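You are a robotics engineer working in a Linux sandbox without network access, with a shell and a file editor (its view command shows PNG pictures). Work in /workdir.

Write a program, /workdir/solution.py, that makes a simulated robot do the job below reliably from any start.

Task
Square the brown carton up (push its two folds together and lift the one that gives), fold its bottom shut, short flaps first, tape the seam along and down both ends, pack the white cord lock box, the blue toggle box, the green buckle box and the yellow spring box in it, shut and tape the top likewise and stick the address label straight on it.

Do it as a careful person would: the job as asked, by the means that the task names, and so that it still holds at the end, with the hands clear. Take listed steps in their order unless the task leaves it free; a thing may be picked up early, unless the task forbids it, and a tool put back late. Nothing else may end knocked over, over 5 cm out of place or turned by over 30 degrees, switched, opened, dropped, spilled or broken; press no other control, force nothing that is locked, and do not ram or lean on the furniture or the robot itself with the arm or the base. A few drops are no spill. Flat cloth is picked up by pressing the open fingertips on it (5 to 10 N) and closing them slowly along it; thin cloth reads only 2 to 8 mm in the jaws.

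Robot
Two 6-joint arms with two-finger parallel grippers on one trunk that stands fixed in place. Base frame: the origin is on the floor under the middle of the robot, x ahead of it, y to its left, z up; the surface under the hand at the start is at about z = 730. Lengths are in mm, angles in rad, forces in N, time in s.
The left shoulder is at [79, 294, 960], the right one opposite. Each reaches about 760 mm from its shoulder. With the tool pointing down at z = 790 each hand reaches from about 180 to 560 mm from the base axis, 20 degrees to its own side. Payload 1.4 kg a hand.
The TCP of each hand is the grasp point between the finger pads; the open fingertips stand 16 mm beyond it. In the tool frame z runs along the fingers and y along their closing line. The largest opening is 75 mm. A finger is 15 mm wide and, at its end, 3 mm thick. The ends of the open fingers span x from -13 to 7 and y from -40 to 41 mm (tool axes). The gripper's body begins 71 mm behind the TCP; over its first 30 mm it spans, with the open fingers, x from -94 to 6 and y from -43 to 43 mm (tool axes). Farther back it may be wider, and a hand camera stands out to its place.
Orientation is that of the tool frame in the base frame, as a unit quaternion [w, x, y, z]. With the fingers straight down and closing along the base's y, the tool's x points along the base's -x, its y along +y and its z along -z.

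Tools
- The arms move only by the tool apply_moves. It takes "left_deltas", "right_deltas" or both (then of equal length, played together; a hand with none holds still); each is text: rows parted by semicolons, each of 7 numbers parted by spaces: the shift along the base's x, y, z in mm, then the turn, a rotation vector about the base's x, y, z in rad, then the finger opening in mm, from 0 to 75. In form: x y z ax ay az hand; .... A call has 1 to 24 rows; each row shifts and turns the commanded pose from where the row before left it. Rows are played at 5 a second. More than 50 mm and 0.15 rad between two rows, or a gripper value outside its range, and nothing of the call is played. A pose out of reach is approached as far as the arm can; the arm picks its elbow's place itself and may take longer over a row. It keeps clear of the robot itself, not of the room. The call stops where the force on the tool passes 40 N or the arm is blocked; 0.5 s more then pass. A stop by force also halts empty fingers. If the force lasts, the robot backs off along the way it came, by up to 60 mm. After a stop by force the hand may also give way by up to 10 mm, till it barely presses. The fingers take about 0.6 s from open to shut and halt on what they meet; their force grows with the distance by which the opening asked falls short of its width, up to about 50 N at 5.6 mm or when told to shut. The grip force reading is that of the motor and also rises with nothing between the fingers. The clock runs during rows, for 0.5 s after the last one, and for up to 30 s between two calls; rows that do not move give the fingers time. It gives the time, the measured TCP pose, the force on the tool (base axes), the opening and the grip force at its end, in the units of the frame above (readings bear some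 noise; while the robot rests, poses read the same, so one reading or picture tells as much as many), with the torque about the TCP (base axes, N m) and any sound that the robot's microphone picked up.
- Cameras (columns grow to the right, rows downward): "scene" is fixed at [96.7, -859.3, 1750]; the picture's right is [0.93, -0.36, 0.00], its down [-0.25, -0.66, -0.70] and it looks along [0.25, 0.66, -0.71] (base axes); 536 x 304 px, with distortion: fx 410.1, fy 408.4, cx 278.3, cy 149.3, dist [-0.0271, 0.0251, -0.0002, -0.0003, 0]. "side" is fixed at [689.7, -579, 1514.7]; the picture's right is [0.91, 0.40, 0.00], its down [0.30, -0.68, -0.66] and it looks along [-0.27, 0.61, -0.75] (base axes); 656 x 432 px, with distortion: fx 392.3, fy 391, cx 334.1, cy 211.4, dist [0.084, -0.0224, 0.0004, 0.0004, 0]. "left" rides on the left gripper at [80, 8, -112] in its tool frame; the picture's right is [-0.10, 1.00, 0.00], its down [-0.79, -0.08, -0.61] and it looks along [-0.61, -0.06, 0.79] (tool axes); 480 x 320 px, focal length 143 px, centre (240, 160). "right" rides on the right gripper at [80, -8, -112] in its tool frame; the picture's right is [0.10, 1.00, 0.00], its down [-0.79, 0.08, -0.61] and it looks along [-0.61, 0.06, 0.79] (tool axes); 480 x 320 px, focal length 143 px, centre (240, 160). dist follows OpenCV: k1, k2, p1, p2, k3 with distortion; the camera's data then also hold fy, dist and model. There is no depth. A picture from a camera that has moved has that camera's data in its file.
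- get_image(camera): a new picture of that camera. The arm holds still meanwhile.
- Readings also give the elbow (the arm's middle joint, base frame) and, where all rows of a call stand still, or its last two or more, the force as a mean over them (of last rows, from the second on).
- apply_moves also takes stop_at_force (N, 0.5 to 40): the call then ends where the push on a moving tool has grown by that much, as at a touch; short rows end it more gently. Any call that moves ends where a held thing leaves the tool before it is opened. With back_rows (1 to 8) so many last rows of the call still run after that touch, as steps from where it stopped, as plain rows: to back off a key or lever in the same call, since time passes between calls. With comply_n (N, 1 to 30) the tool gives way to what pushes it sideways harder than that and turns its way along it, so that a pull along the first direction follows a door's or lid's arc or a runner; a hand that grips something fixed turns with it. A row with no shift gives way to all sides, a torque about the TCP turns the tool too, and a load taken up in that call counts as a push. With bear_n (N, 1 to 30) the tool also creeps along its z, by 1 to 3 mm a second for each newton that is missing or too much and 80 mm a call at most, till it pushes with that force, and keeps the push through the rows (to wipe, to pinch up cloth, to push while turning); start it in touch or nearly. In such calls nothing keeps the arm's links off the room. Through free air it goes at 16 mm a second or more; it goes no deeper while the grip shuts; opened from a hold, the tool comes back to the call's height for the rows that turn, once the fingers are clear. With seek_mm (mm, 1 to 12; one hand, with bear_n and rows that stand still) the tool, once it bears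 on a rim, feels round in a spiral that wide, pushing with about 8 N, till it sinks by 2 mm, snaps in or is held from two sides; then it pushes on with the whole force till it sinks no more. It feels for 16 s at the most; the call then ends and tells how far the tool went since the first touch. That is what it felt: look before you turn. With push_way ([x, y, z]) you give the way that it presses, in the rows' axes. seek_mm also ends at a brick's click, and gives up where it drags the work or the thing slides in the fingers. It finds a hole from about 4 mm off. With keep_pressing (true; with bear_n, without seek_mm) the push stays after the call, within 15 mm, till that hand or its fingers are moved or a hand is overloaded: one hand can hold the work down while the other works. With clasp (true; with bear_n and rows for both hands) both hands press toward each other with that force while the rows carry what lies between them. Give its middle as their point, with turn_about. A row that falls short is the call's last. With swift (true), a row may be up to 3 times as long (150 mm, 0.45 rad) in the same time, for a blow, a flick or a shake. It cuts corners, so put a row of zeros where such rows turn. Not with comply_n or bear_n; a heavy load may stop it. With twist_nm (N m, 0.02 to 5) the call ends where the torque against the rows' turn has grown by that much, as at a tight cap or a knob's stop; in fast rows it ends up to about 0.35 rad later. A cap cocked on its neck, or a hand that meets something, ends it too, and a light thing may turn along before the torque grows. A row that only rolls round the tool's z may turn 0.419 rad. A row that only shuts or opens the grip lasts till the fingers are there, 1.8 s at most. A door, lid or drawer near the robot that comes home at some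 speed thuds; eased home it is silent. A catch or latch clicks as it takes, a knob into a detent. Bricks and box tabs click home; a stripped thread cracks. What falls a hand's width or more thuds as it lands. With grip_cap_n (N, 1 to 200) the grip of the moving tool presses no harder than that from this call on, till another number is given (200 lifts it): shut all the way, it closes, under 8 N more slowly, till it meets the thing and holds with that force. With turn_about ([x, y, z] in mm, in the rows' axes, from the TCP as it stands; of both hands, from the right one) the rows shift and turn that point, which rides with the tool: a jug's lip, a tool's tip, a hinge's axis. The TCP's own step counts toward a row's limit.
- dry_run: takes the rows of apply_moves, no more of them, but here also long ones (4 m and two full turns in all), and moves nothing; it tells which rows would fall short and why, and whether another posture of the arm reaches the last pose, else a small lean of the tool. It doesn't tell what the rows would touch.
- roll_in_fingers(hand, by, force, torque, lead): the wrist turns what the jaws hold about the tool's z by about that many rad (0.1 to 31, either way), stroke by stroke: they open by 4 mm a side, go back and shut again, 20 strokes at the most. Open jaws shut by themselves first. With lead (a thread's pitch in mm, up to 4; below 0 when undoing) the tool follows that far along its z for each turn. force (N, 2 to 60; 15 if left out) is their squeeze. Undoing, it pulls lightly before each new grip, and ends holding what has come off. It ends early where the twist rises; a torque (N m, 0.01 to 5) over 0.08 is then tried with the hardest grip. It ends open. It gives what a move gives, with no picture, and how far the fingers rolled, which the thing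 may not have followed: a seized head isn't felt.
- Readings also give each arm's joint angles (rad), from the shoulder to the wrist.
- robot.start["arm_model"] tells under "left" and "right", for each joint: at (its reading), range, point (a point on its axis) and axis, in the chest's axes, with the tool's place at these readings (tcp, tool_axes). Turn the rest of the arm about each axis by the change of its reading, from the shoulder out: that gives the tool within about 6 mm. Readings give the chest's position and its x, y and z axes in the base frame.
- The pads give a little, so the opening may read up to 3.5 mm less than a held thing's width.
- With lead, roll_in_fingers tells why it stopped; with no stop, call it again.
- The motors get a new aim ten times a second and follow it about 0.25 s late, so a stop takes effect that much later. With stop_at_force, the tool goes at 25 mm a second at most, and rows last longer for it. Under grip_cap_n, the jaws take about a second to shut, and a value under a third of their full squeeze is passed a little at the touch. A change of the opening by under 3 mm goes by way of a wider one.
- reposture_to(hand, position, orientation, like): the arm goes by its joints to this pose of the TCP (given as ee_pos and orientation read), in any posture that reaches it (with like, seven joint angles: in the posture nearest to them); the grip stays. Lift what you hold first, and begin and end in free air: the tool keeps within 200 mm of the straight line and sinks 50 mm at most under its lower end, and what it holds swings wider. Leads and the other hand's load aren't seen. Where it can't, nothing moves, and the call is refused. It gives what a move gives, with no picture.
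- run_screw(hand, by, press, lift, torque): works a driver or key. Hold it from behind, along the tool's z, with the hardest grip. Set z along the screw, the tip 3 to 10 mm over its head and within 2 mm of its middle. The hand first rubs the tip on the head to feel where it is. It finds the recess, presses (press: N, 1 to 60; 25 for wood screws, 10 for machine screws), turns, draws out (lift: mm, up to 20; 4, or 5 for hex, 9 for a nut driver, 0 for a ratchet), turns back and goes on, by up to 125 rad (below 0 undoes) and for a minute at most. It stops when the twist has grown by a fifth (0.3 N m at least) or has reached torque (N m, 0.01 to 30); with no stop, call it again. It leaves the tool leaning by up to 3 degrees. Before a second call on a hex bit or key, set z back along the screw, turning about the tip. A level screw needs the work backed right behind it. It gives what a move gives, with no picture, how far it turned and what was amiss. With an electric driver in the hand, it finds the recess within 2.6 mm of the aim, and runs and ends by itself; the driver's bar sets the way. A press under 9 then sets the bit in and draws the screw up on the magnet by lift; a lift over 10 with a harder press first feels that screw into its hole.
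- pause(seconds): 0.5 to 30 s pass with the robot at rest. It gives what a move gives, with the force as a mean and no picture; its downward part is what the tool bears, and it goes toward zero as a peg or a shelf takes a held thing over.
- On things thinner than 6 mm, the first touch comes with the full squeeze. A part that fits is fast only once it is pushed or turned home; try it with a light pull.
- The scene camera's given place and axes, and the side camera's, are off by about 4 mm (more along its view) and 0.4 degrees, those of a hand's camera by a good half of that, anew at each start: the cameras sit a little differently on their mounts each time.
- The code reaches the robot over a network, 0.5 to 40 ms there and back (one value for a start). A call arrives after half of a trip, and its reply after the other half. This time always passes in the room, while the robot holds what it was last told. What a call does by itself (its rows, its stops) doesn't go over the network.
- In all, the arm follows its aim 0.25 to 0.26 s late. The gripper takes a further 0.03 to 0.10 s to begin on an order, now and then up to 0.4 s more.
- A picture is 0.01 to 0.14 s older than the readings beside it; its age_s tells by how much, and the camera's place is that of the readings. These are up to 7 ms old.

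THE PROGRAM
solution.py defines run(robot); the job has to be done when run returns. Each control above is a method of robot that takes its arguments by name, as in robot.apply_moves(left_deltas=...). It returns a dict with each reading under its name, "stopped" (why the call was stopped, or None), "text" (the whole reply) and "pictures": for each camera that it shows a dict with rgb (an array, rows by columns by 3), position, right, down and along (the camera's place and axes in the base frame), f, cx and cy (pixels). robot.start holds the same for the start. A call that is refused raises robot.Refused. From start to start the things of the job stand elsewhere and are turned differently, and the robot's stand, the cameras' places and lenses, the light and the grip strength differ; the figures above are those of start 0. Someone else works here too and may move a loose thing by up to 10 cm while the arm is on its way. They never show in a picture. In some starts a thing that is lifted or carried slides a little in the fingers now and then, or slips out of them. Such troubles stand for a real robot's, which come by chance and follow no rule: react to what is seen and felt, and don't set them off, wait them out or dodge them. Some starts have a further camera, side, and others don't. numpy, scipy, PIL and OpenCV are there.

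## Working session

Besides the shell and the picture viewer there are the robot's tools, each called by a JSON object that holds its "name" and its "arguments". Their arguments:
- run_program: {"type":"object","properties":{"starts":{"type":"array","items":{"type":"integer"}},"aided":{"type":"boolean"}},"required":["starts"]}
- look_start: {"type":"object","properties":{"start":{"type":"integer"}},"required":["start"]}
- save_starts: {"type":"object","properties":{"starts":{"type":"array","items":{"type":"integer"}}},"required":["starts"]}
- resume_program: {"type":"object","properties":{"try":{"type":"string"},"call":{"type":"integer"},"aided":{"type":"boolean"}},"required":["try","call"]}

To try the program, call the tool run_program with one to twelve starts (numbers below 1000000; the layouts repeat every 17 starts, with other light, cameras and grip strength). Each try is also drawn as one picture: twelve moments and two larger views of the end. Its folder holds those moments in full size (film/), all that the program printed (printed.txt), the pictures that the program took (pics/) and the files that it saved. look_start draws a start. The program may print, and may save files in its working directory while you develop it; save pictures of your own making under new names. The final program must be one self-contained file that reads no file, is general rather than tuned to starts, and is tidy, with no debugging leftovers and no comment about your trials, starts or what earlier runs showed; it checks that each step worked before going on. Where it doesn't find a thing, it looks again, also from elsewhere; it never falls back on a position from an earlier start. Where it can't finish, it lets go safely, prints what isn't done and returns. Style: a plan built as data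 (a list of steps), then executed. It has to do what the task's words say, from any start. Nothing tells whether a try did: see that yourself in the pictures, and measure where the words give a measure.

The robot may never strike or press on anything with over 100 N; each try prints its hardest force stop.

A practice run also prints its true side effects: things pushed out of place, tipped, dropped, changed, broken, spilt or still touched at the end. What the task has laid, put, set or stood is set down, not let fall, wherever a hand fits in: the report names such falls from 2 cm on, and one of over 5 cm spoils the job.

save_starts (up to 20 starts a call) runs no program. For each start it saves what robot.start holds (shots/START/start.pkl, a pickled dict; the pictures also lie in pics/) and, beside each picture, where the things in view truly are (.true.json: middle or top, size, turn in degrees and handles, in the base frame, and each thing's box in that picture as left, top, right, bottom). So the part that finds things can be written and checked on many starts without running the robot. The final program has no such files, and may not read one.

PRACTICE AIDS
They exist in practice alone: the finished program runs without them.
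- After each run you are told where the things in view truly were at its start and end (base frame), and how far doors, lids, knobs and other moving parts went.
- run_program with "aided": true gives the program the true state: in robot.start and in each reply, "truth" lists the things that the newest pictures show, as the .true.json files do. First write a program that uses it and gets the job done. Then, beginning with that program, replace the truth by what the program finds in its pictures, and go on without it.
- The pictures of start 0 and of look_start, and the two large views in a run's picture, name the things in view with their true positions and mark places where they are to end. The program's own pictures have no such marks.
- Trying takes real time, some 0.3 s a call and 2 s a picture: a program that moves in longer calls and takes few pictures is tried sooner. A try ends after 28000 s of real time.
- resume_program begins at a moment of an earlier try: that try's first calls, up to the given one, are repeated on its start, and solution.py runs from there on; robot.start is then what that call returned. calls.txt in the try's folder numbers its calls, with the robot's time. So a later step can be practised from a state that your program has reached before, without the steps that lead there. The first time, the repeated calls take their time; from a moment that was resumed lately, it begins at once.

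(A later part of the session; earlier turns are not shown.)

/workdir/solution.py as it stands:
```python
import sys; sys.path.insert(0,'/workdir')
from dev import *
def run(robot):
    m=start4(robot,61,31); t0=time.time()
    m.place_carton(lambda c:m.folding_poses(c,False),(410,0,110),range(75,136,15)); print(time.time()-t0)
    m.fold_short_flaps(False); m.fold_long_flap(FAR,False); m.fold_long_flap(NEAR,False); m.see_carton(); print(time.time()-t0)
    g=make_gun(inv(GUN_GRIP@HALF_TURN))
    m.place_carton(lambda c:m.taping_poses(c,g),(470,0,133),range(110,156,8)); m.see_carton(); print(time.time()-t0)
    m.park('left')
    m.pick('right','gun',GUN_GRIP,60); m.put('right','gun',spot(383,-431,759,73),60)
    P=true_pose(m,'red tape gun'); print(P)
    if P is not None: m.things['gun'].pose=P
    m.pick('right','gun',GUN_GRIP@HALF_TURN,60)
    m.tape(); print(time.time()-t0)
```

```bash
cd /workdir && ls && wc -l src/*.py dev.py solution.py
```

```text
__pycache__
dev.py
lib0.py
pics
runs
shots
solution.py
src
start0
tools
v
  167 src/a_base.py
  145 src/b_arm.py
  122 src/c_things.py
  227 src/d_motion.py
  209 src/f_holds.py
  168 src/g_steps.py
   74 dev.py
   14 solution.py
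 1126 total
```

```bash
cd /workdir && cat src/a_base.py src/b_arm.py
```

```text
"""Erect, tape, pack, close and label a carton with two arms.

The job is the list PLAN at the end of this file. Every step looks at what it is
about to touch, picks hand poses that the arms can reach without hitting anything,
moves, and looks again to see that it worked.

Lengths are in mm, forces in N. Poses are 4 x 4 matrices in the base frame. Angles
are in degrees, except joint angles and rotation vectors, which are in radians.
"""
import collections
import copy
import itertools

import cv2
import numpy as np
from numpy.linalg import inv, norm
from scipy import sparse
from scipy.sparse import csgraph
from scipy.spatial.transform import Rotation

X, Y, Z = np.eye(3)
HANDS = ("left", "right")
OTHER = {"left": "right", "right": "left"}
SIGN = {"left": -1, "right": 1}


class Trouble(Exception):
    """Something did not go as it should."""


# ---------------------------------------------------------------------------
# Geometry
# ---------------------------------------------------------------------------

def vec(*values):
    return np.array(values, float)


def unit(v):
    return v / np.maximum(norm(v, axis=-1, keepdims=True), 1e-12)


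def sin(angle):
    return np.sin(np.radians(angle))


def cos(angle):
    return np.cos(np.radians(angle))


def wrap(angle, period=360):
    return (angle + period / 2) % period - period / 2


def heading(angle):
    return vec(cos(angle), sin(angle), 0)


def azimuth(v):
    return np.degrees(np.arctan2(v[..., 1], v[..., 0]))


def shift(x=0, y=0, z=0):
    """Translation; the arguments may be arrays."""
    offset = np.stack(np.broadcast_arrays(x, y, z), -1)
    pose = np.zeros(offset.shape[:-1] + (4, 4)) + np.eye(4)
    pose[..., :3, 3] = offset
    return pose


def turn(axis, angle):
    """Rotation about "x", "y" or "z"; the angle may be an array."""
    i, j = {"x": (1, 2), "y": (2, 0), "z": (0, 1)}[axis]
    pose = np.zeros(np.shape(angle) + (4, 4)) + np.eye(4)
    pose[..., i, i] = pose[..., j, j] = cos(angle)
    pose[..., j, i] = sin(angle)
    pose[..., i, j] = -pose[..., j, i]
    return pose


def spot(x, y, z, yaw):
    return shift(x, y, z) @ turn("z", yaw)


def twist(six):
    """Pose made of a shift and a rotation vector."""
    pose = shift(*six[:3])
    pose[:3, :3] = Rotation.from_rotvec(six[3:6]).as_matrix()
    return pose


def rotation_vector(matrix):
    return Rotation.from_matrix(matrix[..., :3, :3]).as_rotvec()


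def origin(pose):
    return pose[..., :3, 3]


def yaw_of(pose):
    return azimuth(pose[..., :3, 0])


def carry(pose, points):
    """Points (..., n, 3) given in a frame, expressed outside it."""
    return points @ np.swapaxes(pose[..., :3, :3], -1, -2) + pose[..., None, :3, 3]


def point_of(pose, x=0, y=0, z=0):
    return pose[..., :3, :3] @ vec(x, y, z) + origin(pose)


def moved(pose, offset):
    return shift(*np.moveaxis(np.asarray(offset, float), -1, 0)) @ pose


def blend(a, b, share):
    """The pose that lies this share of the way from a to b."""
    step = inv(a) @ b
    return a @ twist(share * np.r_[origin(step), rotation_vector(step)])


def apart(a, b):
    """Distance and angle between two poses."""
    step = inv(a) @ b
    return norm(origin(step)), np.degrees(norm(rotation_vector(step)))


def pointing(direction, lean, roll=0):
    """Tool orientation: fingers down, then swung by lean toward an azimuth."""
    return turn("z", direction) @ turn("y", 180 - np.asarray(lean)) @ turn("z", roll)


def combinations(*values):
    """All combinations of the given values, as one flat array for each."""
    return [grid.ravel().astype(float) for grid in np.meshgrid(*values, indexing="ij")]


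def block(low, high, pose=np.eye(4)):
    """A cuboid between two corners, as (pose of its middle, half sizes)."""
    low, high = vec(*low), vec(*high)
    return pose @ shift(*(low + high) / 2), abs(high - low) / 2


def block_distance(points, blocks):
    """Signed distance from each point to the nearest of the cuboids."""
    flat = points.reshape(-1, 3).T.astype(np.float32)
    nearest = np.full(flat.shape[1], 1e3, np.float32)
    for pose, half in blocks:
        back = inv(pose).astype(np.float32)
        beyond = abs(back[:3, :3] @ flat + back[:3, 3:]) - half[:, None].astype(np.float32)
        outside = np.sqrt((np.maximum(beyond, 0) ** 2).sum(0))
        nearest = np.minimum(nearest, outside + np.minimum(beyond.max(0), 0))
    return nearest.reshape(points.shape[:-1])


def ball_distance(a, b):
    """Least gap between two sets of balls, each given as (..., n, [x, y, z, radius])."""
    p, q = a[..., :3], b[..., :3]
    squared = (p * p).sum(-1)[..., None] + (q * q).sum(-1)[..., None, :] \
        - 2 * p @ np.swapaxes(q, -1, -2)
    return (np.sqrt(abs(squared)) - a[..., 3:] - b[..., None, :, 3]).min((-1, -2))


def carry_balls(pose, balls):
    centres = carry(pose, balls[..., :3])
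    return np.concatenate([centres, np.zeros_like(centres[..., :1]) + balls[..., 3:]], -1)


# ---------------------------------------------------------------------------
# The arms: kinematics, softness and bulk
# ---------------------------------------------------------------------------

ARM_BASE = {"left": shift(60, 300, 960), "right": shift(60, -300, 960)}
LINKS = np.array([[0, 0, 0], [20, 0, 0], [0, 0, 264], [-60, 0, 245], [0, 0, 74], [0, 0, 0]], float)
JOINT_AXES = "zyyyxz"
WRIST_TO_TCP = vec(44, 0, 166.4)
JOINT_LOW = vec(-2.52, -1.48, 0.09, -1.48, 0.09, -2.0)
JOINT_HIGH = vec(2.96, 2.0, 2.99, 1.48, 3.05, 2.0)
STIFFNESS = vec(80, 80, 80, 10, 10, 10)                 # N m / rad, of the motors
FLEX = vec(0.6, 0.55, 0.65, 5.5, 9.9, 8.0) * 1e-3       # rad / N m, not in the readings
PLAY = vec(0, 0, 0, 1.5, 1.4, 1.3) * 1e-3               # rad, taken up under load
SWING_PLAY = 2.65e-3                                    # rad that the first joint trails
DRAG = vec(5, 10, 10, 8.5, 9, 8) * 1e-3                 # rad that friction holds back
TIP = 16                                                # fingertips beyond the TCP
TIP_CORNERS = np.array([[x, y, TIP] for x in (-11, 5) for y in (-3, 3)], float)
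OPEN = 75

# The bulk of an arm as balls: x, y, z, radius.
LINK_BALLS = {
    1: [[0, 0, z, 42] for z in (0, 66, 132, 198, 264)],
    2: [[-35, 0, 15, 44]] + [[-60, 0, z, 37] for z in (50, 100, 150, 200)],
    3: [[0, 0, 0, 40], [0, 0, 38, 34], [0, 0, 74, 35], [-45, 0, 74, 35], [-72, 0, 74, 35]],
}
PALM_BALLS = ([[x, y, -80, 19] for x in (-76, -44, -10) for y in (-26, 26)]
              + [[-44, 0, -105, 32], [-44, 0, -135, 32], [-78, 0, -100, 18]]
              + [[x, 0, -124, 9] for x in (0, 20, 40, 60)] + [[86, 0, -122, 22]])
FINGER_BALLS = ([[x, 17, -62, 17] for x in (-80, -56, -32, -7)]
                + [[x, 9, -40, 13] for x in (-52, -28, -4)]
                + [[x, 5, -20, 9] for x in (-30, -15, 0)]
                + [[x, 3, -3, 6] for x in (-15, 1)] + [[x, 1.5, 12, 4] for x in (-8, 2)])
BODY_BALLS = sum(map(len, LINK_BALLS.values())) + len(PALM_BALLS) + 2 * (len(FINGER_BALLS) - 4)

# Where the tool is to be, its opening, and the force that it is to exert at a point of its own.
Aim = collections.namedtuple("Aim", "pose gap force at", defaults=(0, np.zeros(3), vec(0, 0, TIP)))


def hand_balls(gap):
    """The balls of a hand in the tool frame; the fingertips come last."""
    fingers = [[x, side * (y + gap / 2), z, r] for x, y, z, r in FINGER_BALLS for side in (-1, 1)]
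    return np.array(PALM_BALLS + fingers, float)


class Arm:
    def __init__(self, hand):
        self.hand = hand
        self.signs = np.where([1, 0, 0, 0, 1, 1], SIGN[hand], 1)
        self.base = ARM_BASE[hand]          # where the arm truly stands
        self.offset = np.zeros(6)           # true joint angles less their readings
        self.mount = None                   # the camera in the tool frame
        self.reading = None
        self.command = None                 # the pose that the robot was last told
        self.sure = False                   # whether that pose is known exactly
        self.lead = np.zeros(6)             # how far the command runs ahead, against friction
        self.aim = Aim(None, OPEN)
        self.held = None                    # a Thing whose pose is in the tool frame

    def frames(self, q):
        """The frames of the six links and of the tool."""
        angles = np.degrees(q - vec(0, 0, 0, 0, np.pi / 2, 0)) * self.signs
        frames = [self.base]
        for k, axis in enumerate(JOINT_AXES):
            link = turn(axis, angles[..., k])
            link[..., :3, 3] = LINKS[k]
            frames.append(frames[-1] @ link)
        return frames[1:] + [frames[-1] @ shift(*WRIST_TO_TCP)]

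    def tool(self, q):
        return self.frames(q)[-1]

    def told(self, q):
        """The pose that the robot, with its own model, takes these joint angles for."""
        return ARM_BASE[self.hand] @ inv(self.base) @ self.tool(q)

    def solve(self, pose):
        """Joint angles for tool poses, and how far (rad) they are from any limit."""
        pose = inv(self.base) @ pose
        wrist = point_of(pose, *-WRIST_TO_TCP)
        swing = azimuth(wrist)
        local = turn("z", -swing) @ pose
        pitch = (np.arctan2(local[..., 0, 2], local[..., 2, 2]) + 0.5) % (2 * np.pi) - 0.5
        out = norm(wrist[..., :2], axis=-1) - LINKS[1, 0] - LINKS[4, 2] * np.sin(pitch)
        up = wrist[..., 2] - LINKS[4, 2] * np.cos(pitch)
        span, upper, fore = np.hypot(out, up), norm(LINKS[2]), norm(LINKS[3])
        bend = np.arccos(np.clip((span ** 2 - upper ** 2 - fore ** 2) / (2 * upper * fore), -1, 1))
        shoulder = np.arctan2(out, up) - np.arctan2(fore * np.sin(bend), upper + fore * np.cos(bend))
        elbow = bend - np.arctan2(LINKS[3, 0], LINKS[3, 2])
        q = self.signs * np.stack([np.radians(swing), shoulder, elbow, pitch - shoulder - elbow,
                                   -np.arcsin(np.clip(local[..., 1, 2], -1, 1)),
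                                   np.arctan2(local[..., 1, 0], local[..., 1, 1])], -1)
        q[..., 4] += np.pi / 2
        spare = np.minimum(q - self.offset - JOINT_LOW, JOINT_HIGH - q + self.offset).min(-1)
        return q, np.minimum(spare, (upper + fore - span - 6) / 200)

    def torques(self, frames, point, force, joints=6):
        """Torques (N m) that a force at a point of the arm puts on its first joints."""
        axes = np.stack([frames[k][..., :3, "xyz".index(a)] for k, a in enumerate(JOINT_AXES)], -2)
        levers = point[..., None, :] - np.stack([origin(frame) for frame in frames[:6]], -2)
        moments = np.cross(levers, force[..., None, :])
        return (axes * moments).sum(-1) * self.signs * (np.arange(6) < joints) / 1000

    def load(self, frames, aim):
        """Torques from the push and from what the hand holds."""
        torque = self.torques(frames, point_of(frames[6], *aim.at), -aim.force)
        if self.held:
            middle = point_of(frames[6] @ self.held.pose, *self.held.middle)
            torque = torque + self.torques(frames, middle, -self.held.weight * Z)
        return torque

    def give(self, frames, load=0):
        """How far the joints give beyond their readings, under weight and load."""
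        torque = (load + self.torques(frames, point_of(frames[6], -40, 0, -100), -9 * Z)
                  + self.torques(frames, origin(frames[3]), -10 * Z, 3)
                  + self.torques(frames, origin(frames[2]), -12 * Z, 2))
        return FLEX * torque + PLAY * np.tanh(torque / 0.03)

    def angles(self):
        """The true joint angles."""
        q = self.reading + self.offset
        frames = self.frames(q)
        q[0] -= SWING_PLAY * np.clip(2 * self.lead[0] / DRAG[0], -1, 1)
        return q + self.give(frames, self.load(frames, self.aim))

    def pose(self):
        return self.tool(self.angles())

    def settings(self, aim):
        """For an aim: what the joints will read, and what they must be told."""
        q = self.solve(aim.pose)[0]
        frames = self.frames(q)
        load = self.load(frames, aim)
        reading = q - self.offset - self.give(frames, load)
        return reading, reading - load / STIFFNESS

    def balls(self, q, gap, held=None):
        """The bulk of the arm, the hand and what it holds, in this order."""
        frames = self.frames(q)
        parts = [carry_balls(frames[k], np.array(balls, float)) for k, balls in LINK_BALLS.items()]
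        parts.append(carry_balls(frames[6], hand_balls(gap)))
        if held:
            parts.append(carry_balls(frames[6] @ held.pose, held.balls))
        return np.concatenate(parts, -2)
```

```bash
cd /workdir && cat src/c_things.py src/d_motion.py
```

```text
# ---------------------------------------------------------------------------
# The things of the job, as the program knows them
# ---------------------------------------------------------------------------

TABLE = 730
ROBOT_BODY = [block((-80, -425, 820), (182, 425, 893)), block((-68, -33, 893), (-2, 33, 1700)),
              block((-25, -75, 0), (125, 75, 820))]

CARD = 3.5
HALF_LENGTH, HALF_WIDTH = 110, 75           # inside the carton
LONG_HINGE, SHORT_HINGE = 45.5, 42          # creases, from the carton's middle
FLAP = 76
END, TOP = HALF_LENGTH + CARD, LONG_HINGE + CARD / 2
SHORT_SIDES, LONG_SIDES = (0, 2), (1, 3)    # side k of the carton faces 90 k degrees

BOX_HALF = vec(47.5, 25, 18)
BOXES = ("white cord lock box", "blue toggle box", "green buckle box", "yellow spring box")

ROLLER, ROLLER_RADIUS = vec(141, -51, 0), 12.5
ROLL, ROLL_RADIUS = vec(36, 8, 0), 55
LABEL_HALF = vec(57, 38, 0.3)


class Thing:
    """A rigid thing: cuboids for keeping clear of it, balls for carrying it."""

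    def __init__(self, pose, shape, balls=(), weight=0, middle=(0, 0, 0)):
        self.pose, self.shape = pose, shape
        self.balls, self.weight, self.middle = np.array(balls, float), weight, vec(*middle)

    def blocks(self):
        return [(self.pose @ pose, half) for pose, half in self.shape]

    def at(self, pose, **changes):
        """A copy that stands elsewhere."""
        twin = copy.copy(self)
        vars(twin).update(changes, pose=pose)
        return twin


class Carton(Thing):
    """x runs along the seam and z along the creases between the walls.

    skew is 0 when it is square and -90 when it lies flat. flaps[0] are the four
    flaps at the +z end and flaps[1] the others, each 0 when straight and 90 when shut.
    """

    def __init__(self, pose, skew):
        super().__init__(pose, [], weight=1)
        self.skew, self.flaps = skew, np.zeros((2, 4))

    def wall(self, side):
        """Frame in the middle of a wall, x pointing outward."""
        facing, lean = self.pose @ turn("z", 180 * (side // 2)), turn("z", -self.skew)
        if side in SHORT_SIDES:
            return facing @ shift(HALF_LENGTH) @ lean @ shift(CARD / 2)
        return facing @ shift(*point_of(lean, y=HALF_WIDTH)) @ turn("z", 90) @ shift(CARD / 2)

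    def flap(self, side, angle, end=0):
        """Frame in the middle of a flap's crease: z along the flap, x out of its outer face."""
        height = SHORT_HINGE if side in SHORT_SIDES else LONG_HINGE
        return self.wall(side) @ turn("x", 180 * end) @ shift(z=height) @ turn("y", -angle)

    def blocks(self):
        plates = []
        for side in range(4):
            short = side in SHORT_SIDES
            wide, high = (HALF_WIDTH, SHORT_HINGE) if short else (HALF_LENGTH, LONG_HINGE)
            plates.append((self.wall(side), vec(CARD / 2, wide, high)))
            for end in np.flatnonzero(~np.isnan(self.flaps[:, side])):
                plates.append((self.flap(side, self.flaps[end, side], end) @ shift(z=FLAP / 2),
                               vec(CARD / 2, wide - (3.5 if short else 2), FLAP / 2)))
        return plates

    def folded(self, changes):
        """A copy with some of the upper flaps at other angles, or left out (nan)."""
        flaps = self.flaps.copy()
        for side, angle in changes.items():
            flaps[0, side] = angle
        return self.at(self.pose, flaps=flaps)


def make_box(pose):
    balls = [[x, y, 0, 19] for x in (-32, -11, 11, 32) for y in (-9, 9)]
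    return Thing(pose, [block(-BOX_HALF, BOX_HALF)], balls, 1)


def make_gun(pose):
    """x runs from the handle to the head, z is up when it lies on the table."""
    shape = [block((-155, -29, -17), (-20, -5, 17)), block((-20, -48, -29), (92, 64, 29)),
             block((80, -65, -29), (155, -15, 29))]
    balls = ([[x, -17, 0, 19] for x in (-140, -115, -90, -65, -40)]
             + [[*(ROLL + 28 * heading(a)), 33] for a in range(0, 360, 60)]
             + [[x, y, z, 16] for x, y in ((100, -35), (122, -36), (140, -50)) for z in (-14, 14)])
    return Thing(pose, shape, balls, 4.5, (22, 0, 0))


def make_label(pose):
    balls = [[x, y, 0, 8] for x in (-50, -25, 0, 25, 50) for y in (-32, 0, 32)]
    return Thing(pose, [block(-LABEL_HALF, LABEL_HALF)], balls)


def make_feeder(label_pose):
    return Thing(label_pose, [block((-32, -55, -75), (84, 55, -1))])


def make_stand(pose):
    """The instruction card; the frame is on the table under the middle of its lower edge."""
    return Thing(pose, [block((0, -212, 0), (195, 212, 6)),
                        block((-4, -212, 0), (20, 212, 312), turn("y", 30))])


def make_table(pose, depth, width):
    """The frame is in the middle of the near edge. Nothing may reach beyond the far edges."""
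    half = width / 2
    table = Thing(pose, [block((0, -half, -40), (depth, half, 0))])
    room = Thing(pose, [block((-600, half + 20, -700), (depth, half + 300, 900)),
                        block((depth, -half, -700), (depth + 300, half, 900)),
                        block((200, -half - 400, -700), (depth, -half - 30, 320))])
    return table, room


# ---------------------------------------------------------------------------
# Moving the arms
# ---------------------------------------------------------------------------

FAST, STEADY, SLOW = 38, 16, 8              # mm a row
ROOM = 22                                   # clearance on the way
LEVERS = vec(400, 400, 350, 260, 220, 160)  # mm a radian, to weigh the joints


class Mover:
    """The robot together with what it knows of the things around it."""

    def __init__(self, robot):
        self.robot, self.things = robot, {}
        self.arms = {hand: Arm(hand) for hand in HANDS}
        self.random = np.random.default_rng(0)
        self.note(robot.start)
        for hand in HANDS:
            self.restart(hand)

    def note(self, reply):
        self.reply = {key: value for key, value in reply.items() if key != "pictures"}
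        for hand, arm in self.arms.items():
            arm.reading = np.delete(np.array(reply[hand + "_joint angles"], float), 2)

    def opening(self, hand):
        return float(self.reply[hand + "_finger_gap"])

    def read_pose(self, hand):
        pose = shift(*self.reply[hand + "_ee_pos"])
        pose[:3, :3] = Rotation.from_quat(np.roll(self.reply[hand + "_orientation"], -1)).as_matrix()
        return pose

    def restart(self, hand):
        """Go on from where the arm has come to rest."""
        arm = self.arms[hand]
        arm.command, arm.sure, arm.lead = self.read_pose(hand), False, np.zeros(6)
        arm.aim = Aim(None, arm.aim.gap)
        arm.aim = Aim(arm.pose(), arm.aim.gap)

    def anchor(self, hand):
        """Make the robot's commanded pose equal to the one kept here."""
        arm = self.arms[hand]
        quaternion = np.roll(Rotation.from_matrix(arm.command[:3, :3]).as_quat(), 1)
        try:
            self.note(self.robot.reposture_to(hand=hand, position=origin(arm.command).tolist(),
                                              orientation=quaternion.tolist(),
                                              like=list(self.reply[hand + "_joint angles"])))
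            arm.sure = not self.reply["stopped"]
        except self.robot.Refused:
            arm.sure = False

    def wait(self, seconds):
        self.note(self.robot.pause(seconds=seconds))

    def send(self, commands):
        """Play lists of (commanded pose, opening), one list for each hand that moves."""
        rows = {hand: [] for hand in commands}
        for step in zip(*commands.values()):
            changes = {}
            for hand, (pose, gap) in zip(commands, step):
                before, self.arms[hand].command = self.arms[hand].command, pose
                changes[hand] = np.r_[origin(pose) - origin(before),
                                      rotation_vector(pose @ inv(before)), gap]
            parts = int(max(max(norm(c[:3]) / 49, norm(c[3:6]) / 0.148) for c in changes.values())) + 1
            for hand, c in changes.items():
                rows[hand] += [" ".join(f"{v:.6f}" for v in (*c[:6] / parts, c[6]))] * parts
        for first in range(0, max(map(len, rows.values())), 24):
            self.note(self.robot.apply_moves(
                **{hand + "_deltas": "; ".join(rows[hand][first:first + 24]) for hand in rows}))
            if self.reply["stopped"] or "out of reach" in self.reply["text"]:
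                for hand in rows:
                    self.restart(hand)
                raise Trouble(f"the arm stopped ({self.reply['stopped'] or 'out of reach'})")

    def move(self, paths, speed=STEADY, dwell=0):
        """Move the hands in step along straight lines through their lists of aims."""
        commands = {hand: [] for hand in paths}
        for k in range(max(map(len, paths.values()))):
            goals = {hand: aims[min(k, len(aims) - 1)] for hand, aims in paths.items()}
            rows = max(self.rows_needed(hand, goal, speed) for hand, goal in goals.items())
            for hand, goal in goals.items():
                arm = self.arms[hand]
                start, before = arm.aim, arm.settings(arm.aim)[0]
                at = goal.at if goal.force.any() else start.at
                for share in np.arange(1, rows + 1) / rows:
                    force = start.force + share * (goal.force - start.force)
                    reading, told = arm.settings(Aim(blend(start.pose, goal.pose, share), 0, force, at))
                    arm.lead = np.clip(arm.lead + 2 * (reading - before), -DRAG, DRAG)
                    before = reading
                    commands[hand].append((arm.told(told + arm.lead), goal.gap))
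                arm.aim = goal
        self.send({hand: rows + rows[-1:] * dwell for hand, rows in commands.items()})

    def rows_needed(self, hand, goal, speed):
        start = self.arms[hand].aim
        distance, angle = apart(start.pose, goal.pose)
        return int(max(distance / speed, angle / (2 + speed / 7), norm(goal.force - start.force) / 2.5)) + 1

    def settle(self, hand, tolerance=1.0):
        """Trim away what friction has left of the way to the aim. Only in free air."""
        arm = self.arms[hand]
        wanted, told = arm.settings(arm.aim)
        for _ in range(3):
            if norm(point_of(arm.pose(), *arm.aim.at) - point_of(arm.aim.pose, *arm.aim.at)) < tolerance:
                return
            miss = wanted - arm.reading
            back = (miss * arm.lead < 0) & (abs(miss) * LEVERS > tolerance / 2)
            arm.lead = np.where(back, 0.7 * DRAG * np.sign(miss), arm.lead + miss)
            self.send({hand: [(arm.told(told + arm.lead), arm.aim.gap)] * 2})

    def grip(self, hand, gap):
        self.move({hand: [self.arms[hand].aim._replace(gap=gap)]}, dwell=4)

    def nudge(self, offsets, speed=STEADY):
        """Shift the hands, leaving off any push."""
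        self.move({hand: [Aim(moved(self.arms[hand].aim.pose, offset), self.arms[hand].aim.gap)]
                   for hand, offset in offsets.items()}, speed)

    # -- Keeping clear -------------------------------------------------------

    def obstacles(self, skip=()):
        return ROBOT_BODY + [b for name, thing in self.things.items() if name not in skip
                             for b in thing.blocks()]

    def standing_balls(self, hand):
        arm = self.arms[hand]
        return arm.balls(arm.angles(), self.opening(hand), arm.held)

    def route(self, hand, start, goal, gap):
        """Joint angles from start to goal that keep clear of everything (a lazy road map)."""
        arm, blocks, other = self.arms[hand], self.obstacles(), self.standing_balls(OTHER[hand])

        def room(q):
            balls = arm.balls(q, gap, arm.held)
            to_other = norm(balls[..., None, :3] - other[:, :3], axis=-1) - other[:, 3]
            return balls[..., :3], np.minimum(block_distance(balls[..., :3], blocks),
                                              to_other.min(-1)) - balls[..., 3]

        ends = [room(start), room(goal)]

        def free(q):
            centres, clearance = room(q)
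            need = ROOM
            for end_centres, end_clearance in ends:
                need = np.minimum(need, end_clearance - 2 + 0.12 * norm(centres - end_centres, axis=-1))
            return (clearance >= need).all(-1) & (abs(arm.solve(arm.tool(q))[0] - q) < 0.01).all(-1)

        def line(a, b):
            return np.linspace(a, b, int(norm((b - a) * LEVERS) / 15) + 2)

        if free(line(start, goal)).all():
            return [start, goal]
        for count in (120, 400):
            nodes = self.stepping_stones(hand, start, goal, count)
            nodes = np.vstack([start, goal, nodes[free(nodes)]])
            cost = norm((nodes[:, None] - nodes) * LEVERS, axis=-1)
            cost = cost * (1 + cost / 1000) + 30
            proven = set()
            for _ in range(2 * count):
                before = csgraph.dijkstra(cost, indices=1, return_predecessors=True)[1]
                if before[0] < 0:
                    break
                path = [0]
                while path[-1] != 1:
                    path.append(before[path[-1]])
                for a, b in zip(path, path[1:]):
                    if (a, b) in proven or free(line(nodes[a], nodes[b])).all():
                        proven.add((a, b))
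                    else:
                        cost[a, b] = cost[b, a] = 0
                if proven.issuperset(zip(path, path[1:])):
                    return list(nodes[path])
        raise Trouble(f"no free way for the {hand} arm")

    def stepping_stones(self, hand, start, goal, count):
        """Postures near the two ends and above the way between them."""
        share = np.clip(self.random.uniform(-0.5, 1.5, (count, 1)), 0, 1)
        size = self.random.uniform(0.1, 1, (count, 1))
        q = start + share * (goal - start) + 0.35 * size ** 2 * self.random.normal(size=(count, 6))
        poses = arm.tool(q) @ shift(z=-self.random.uniform(0, 80, count) * size[:, 0])
        offsets = size * (self.random.normal(size=(count, 3)) * 90 * size + 200 * Z)
        q, spare = arm.solve(moved(poses, offsets))
        return np.clip(q, JOINT_LOW + 0.1, JOINT_HIGH - 0.1)[(spare > -0.6) & (q[:, 2] > 0.7)]

    def travel(self, hand, pose, gap=None):
        """Bring a hand to a pose in free air, round whatever is in the way."""
        arm = self.arms[hand]
        gap = arm.aim.gap if gap is None else gap
        goal, spare = arm.solve(pose)
        if spare < 0:
            raise Trouble(f"the {hand} arm does not reach")
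        width = self.opening(hand) if arm.held else max(gap, arm.aim.gap)
        corners = self.route(hand, arm.solve(arm.aim.pose)[0], goal, width)
        stride = 22 if arm.held else 34
        path = np.vstack([np.linspace(a, b, int(norm((b - a) * LEVERS) / stride) + 2)[1:]
                          for a, b in zip(corners, corners[1:])])
        self.move({hand: [Aim(p, gap) for p in arm.tool(path)]}, 50, dwell=1)
        if not arm.sure:
            self.anchor(hand)

    def merit(self, hand, poses, gap, near=(), skip=(), held=None, beside=None):
        """How well tool poses (candidates, moments) can be taken up, in mm of room to spare.

        near: for each moment, the things that the fingertips work on; the rest of the hand
        only has to miss those. beside: balls of the other arm. Above 0 a candidate will do.
        """
        arm = self.arms[hand]
        q, spare = arm.solve(poses)
        score = np.minimum(120 * (spare.min(-1) - 0.04), 30)
        fit = (score > 0) & (abs(np.diff(q, axis=1)) < 2).all((1, 2))
        score[~fit] -= 100
        if not fit.any():
            return score
        balls = arm.balls(q[fit], gap, held)[..., 1:, :]
        room = (block_distance(balls[..., :3], self.obstacles(skip)) - balls[..., 3]).min((1, 2)) - 4
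        if beside is not None:
            room = np.minimum(room, ball_distance(balls, beside).min(-1) - 2)
        body = balls[..., :BODY_BALLS - 1, :]
        for k, things in enumerate(near):
            blocks = [b for thing in things for b in thing.blocks()]
            gaps = block_distance(body[:, k, :, :3], blocks) - body[:, k, :, 3]
            room = np.minimum(room, 4 * gaps.min(-1) + 6)
        score[fit] = np.minimum(score[fit], room)
        return score
```

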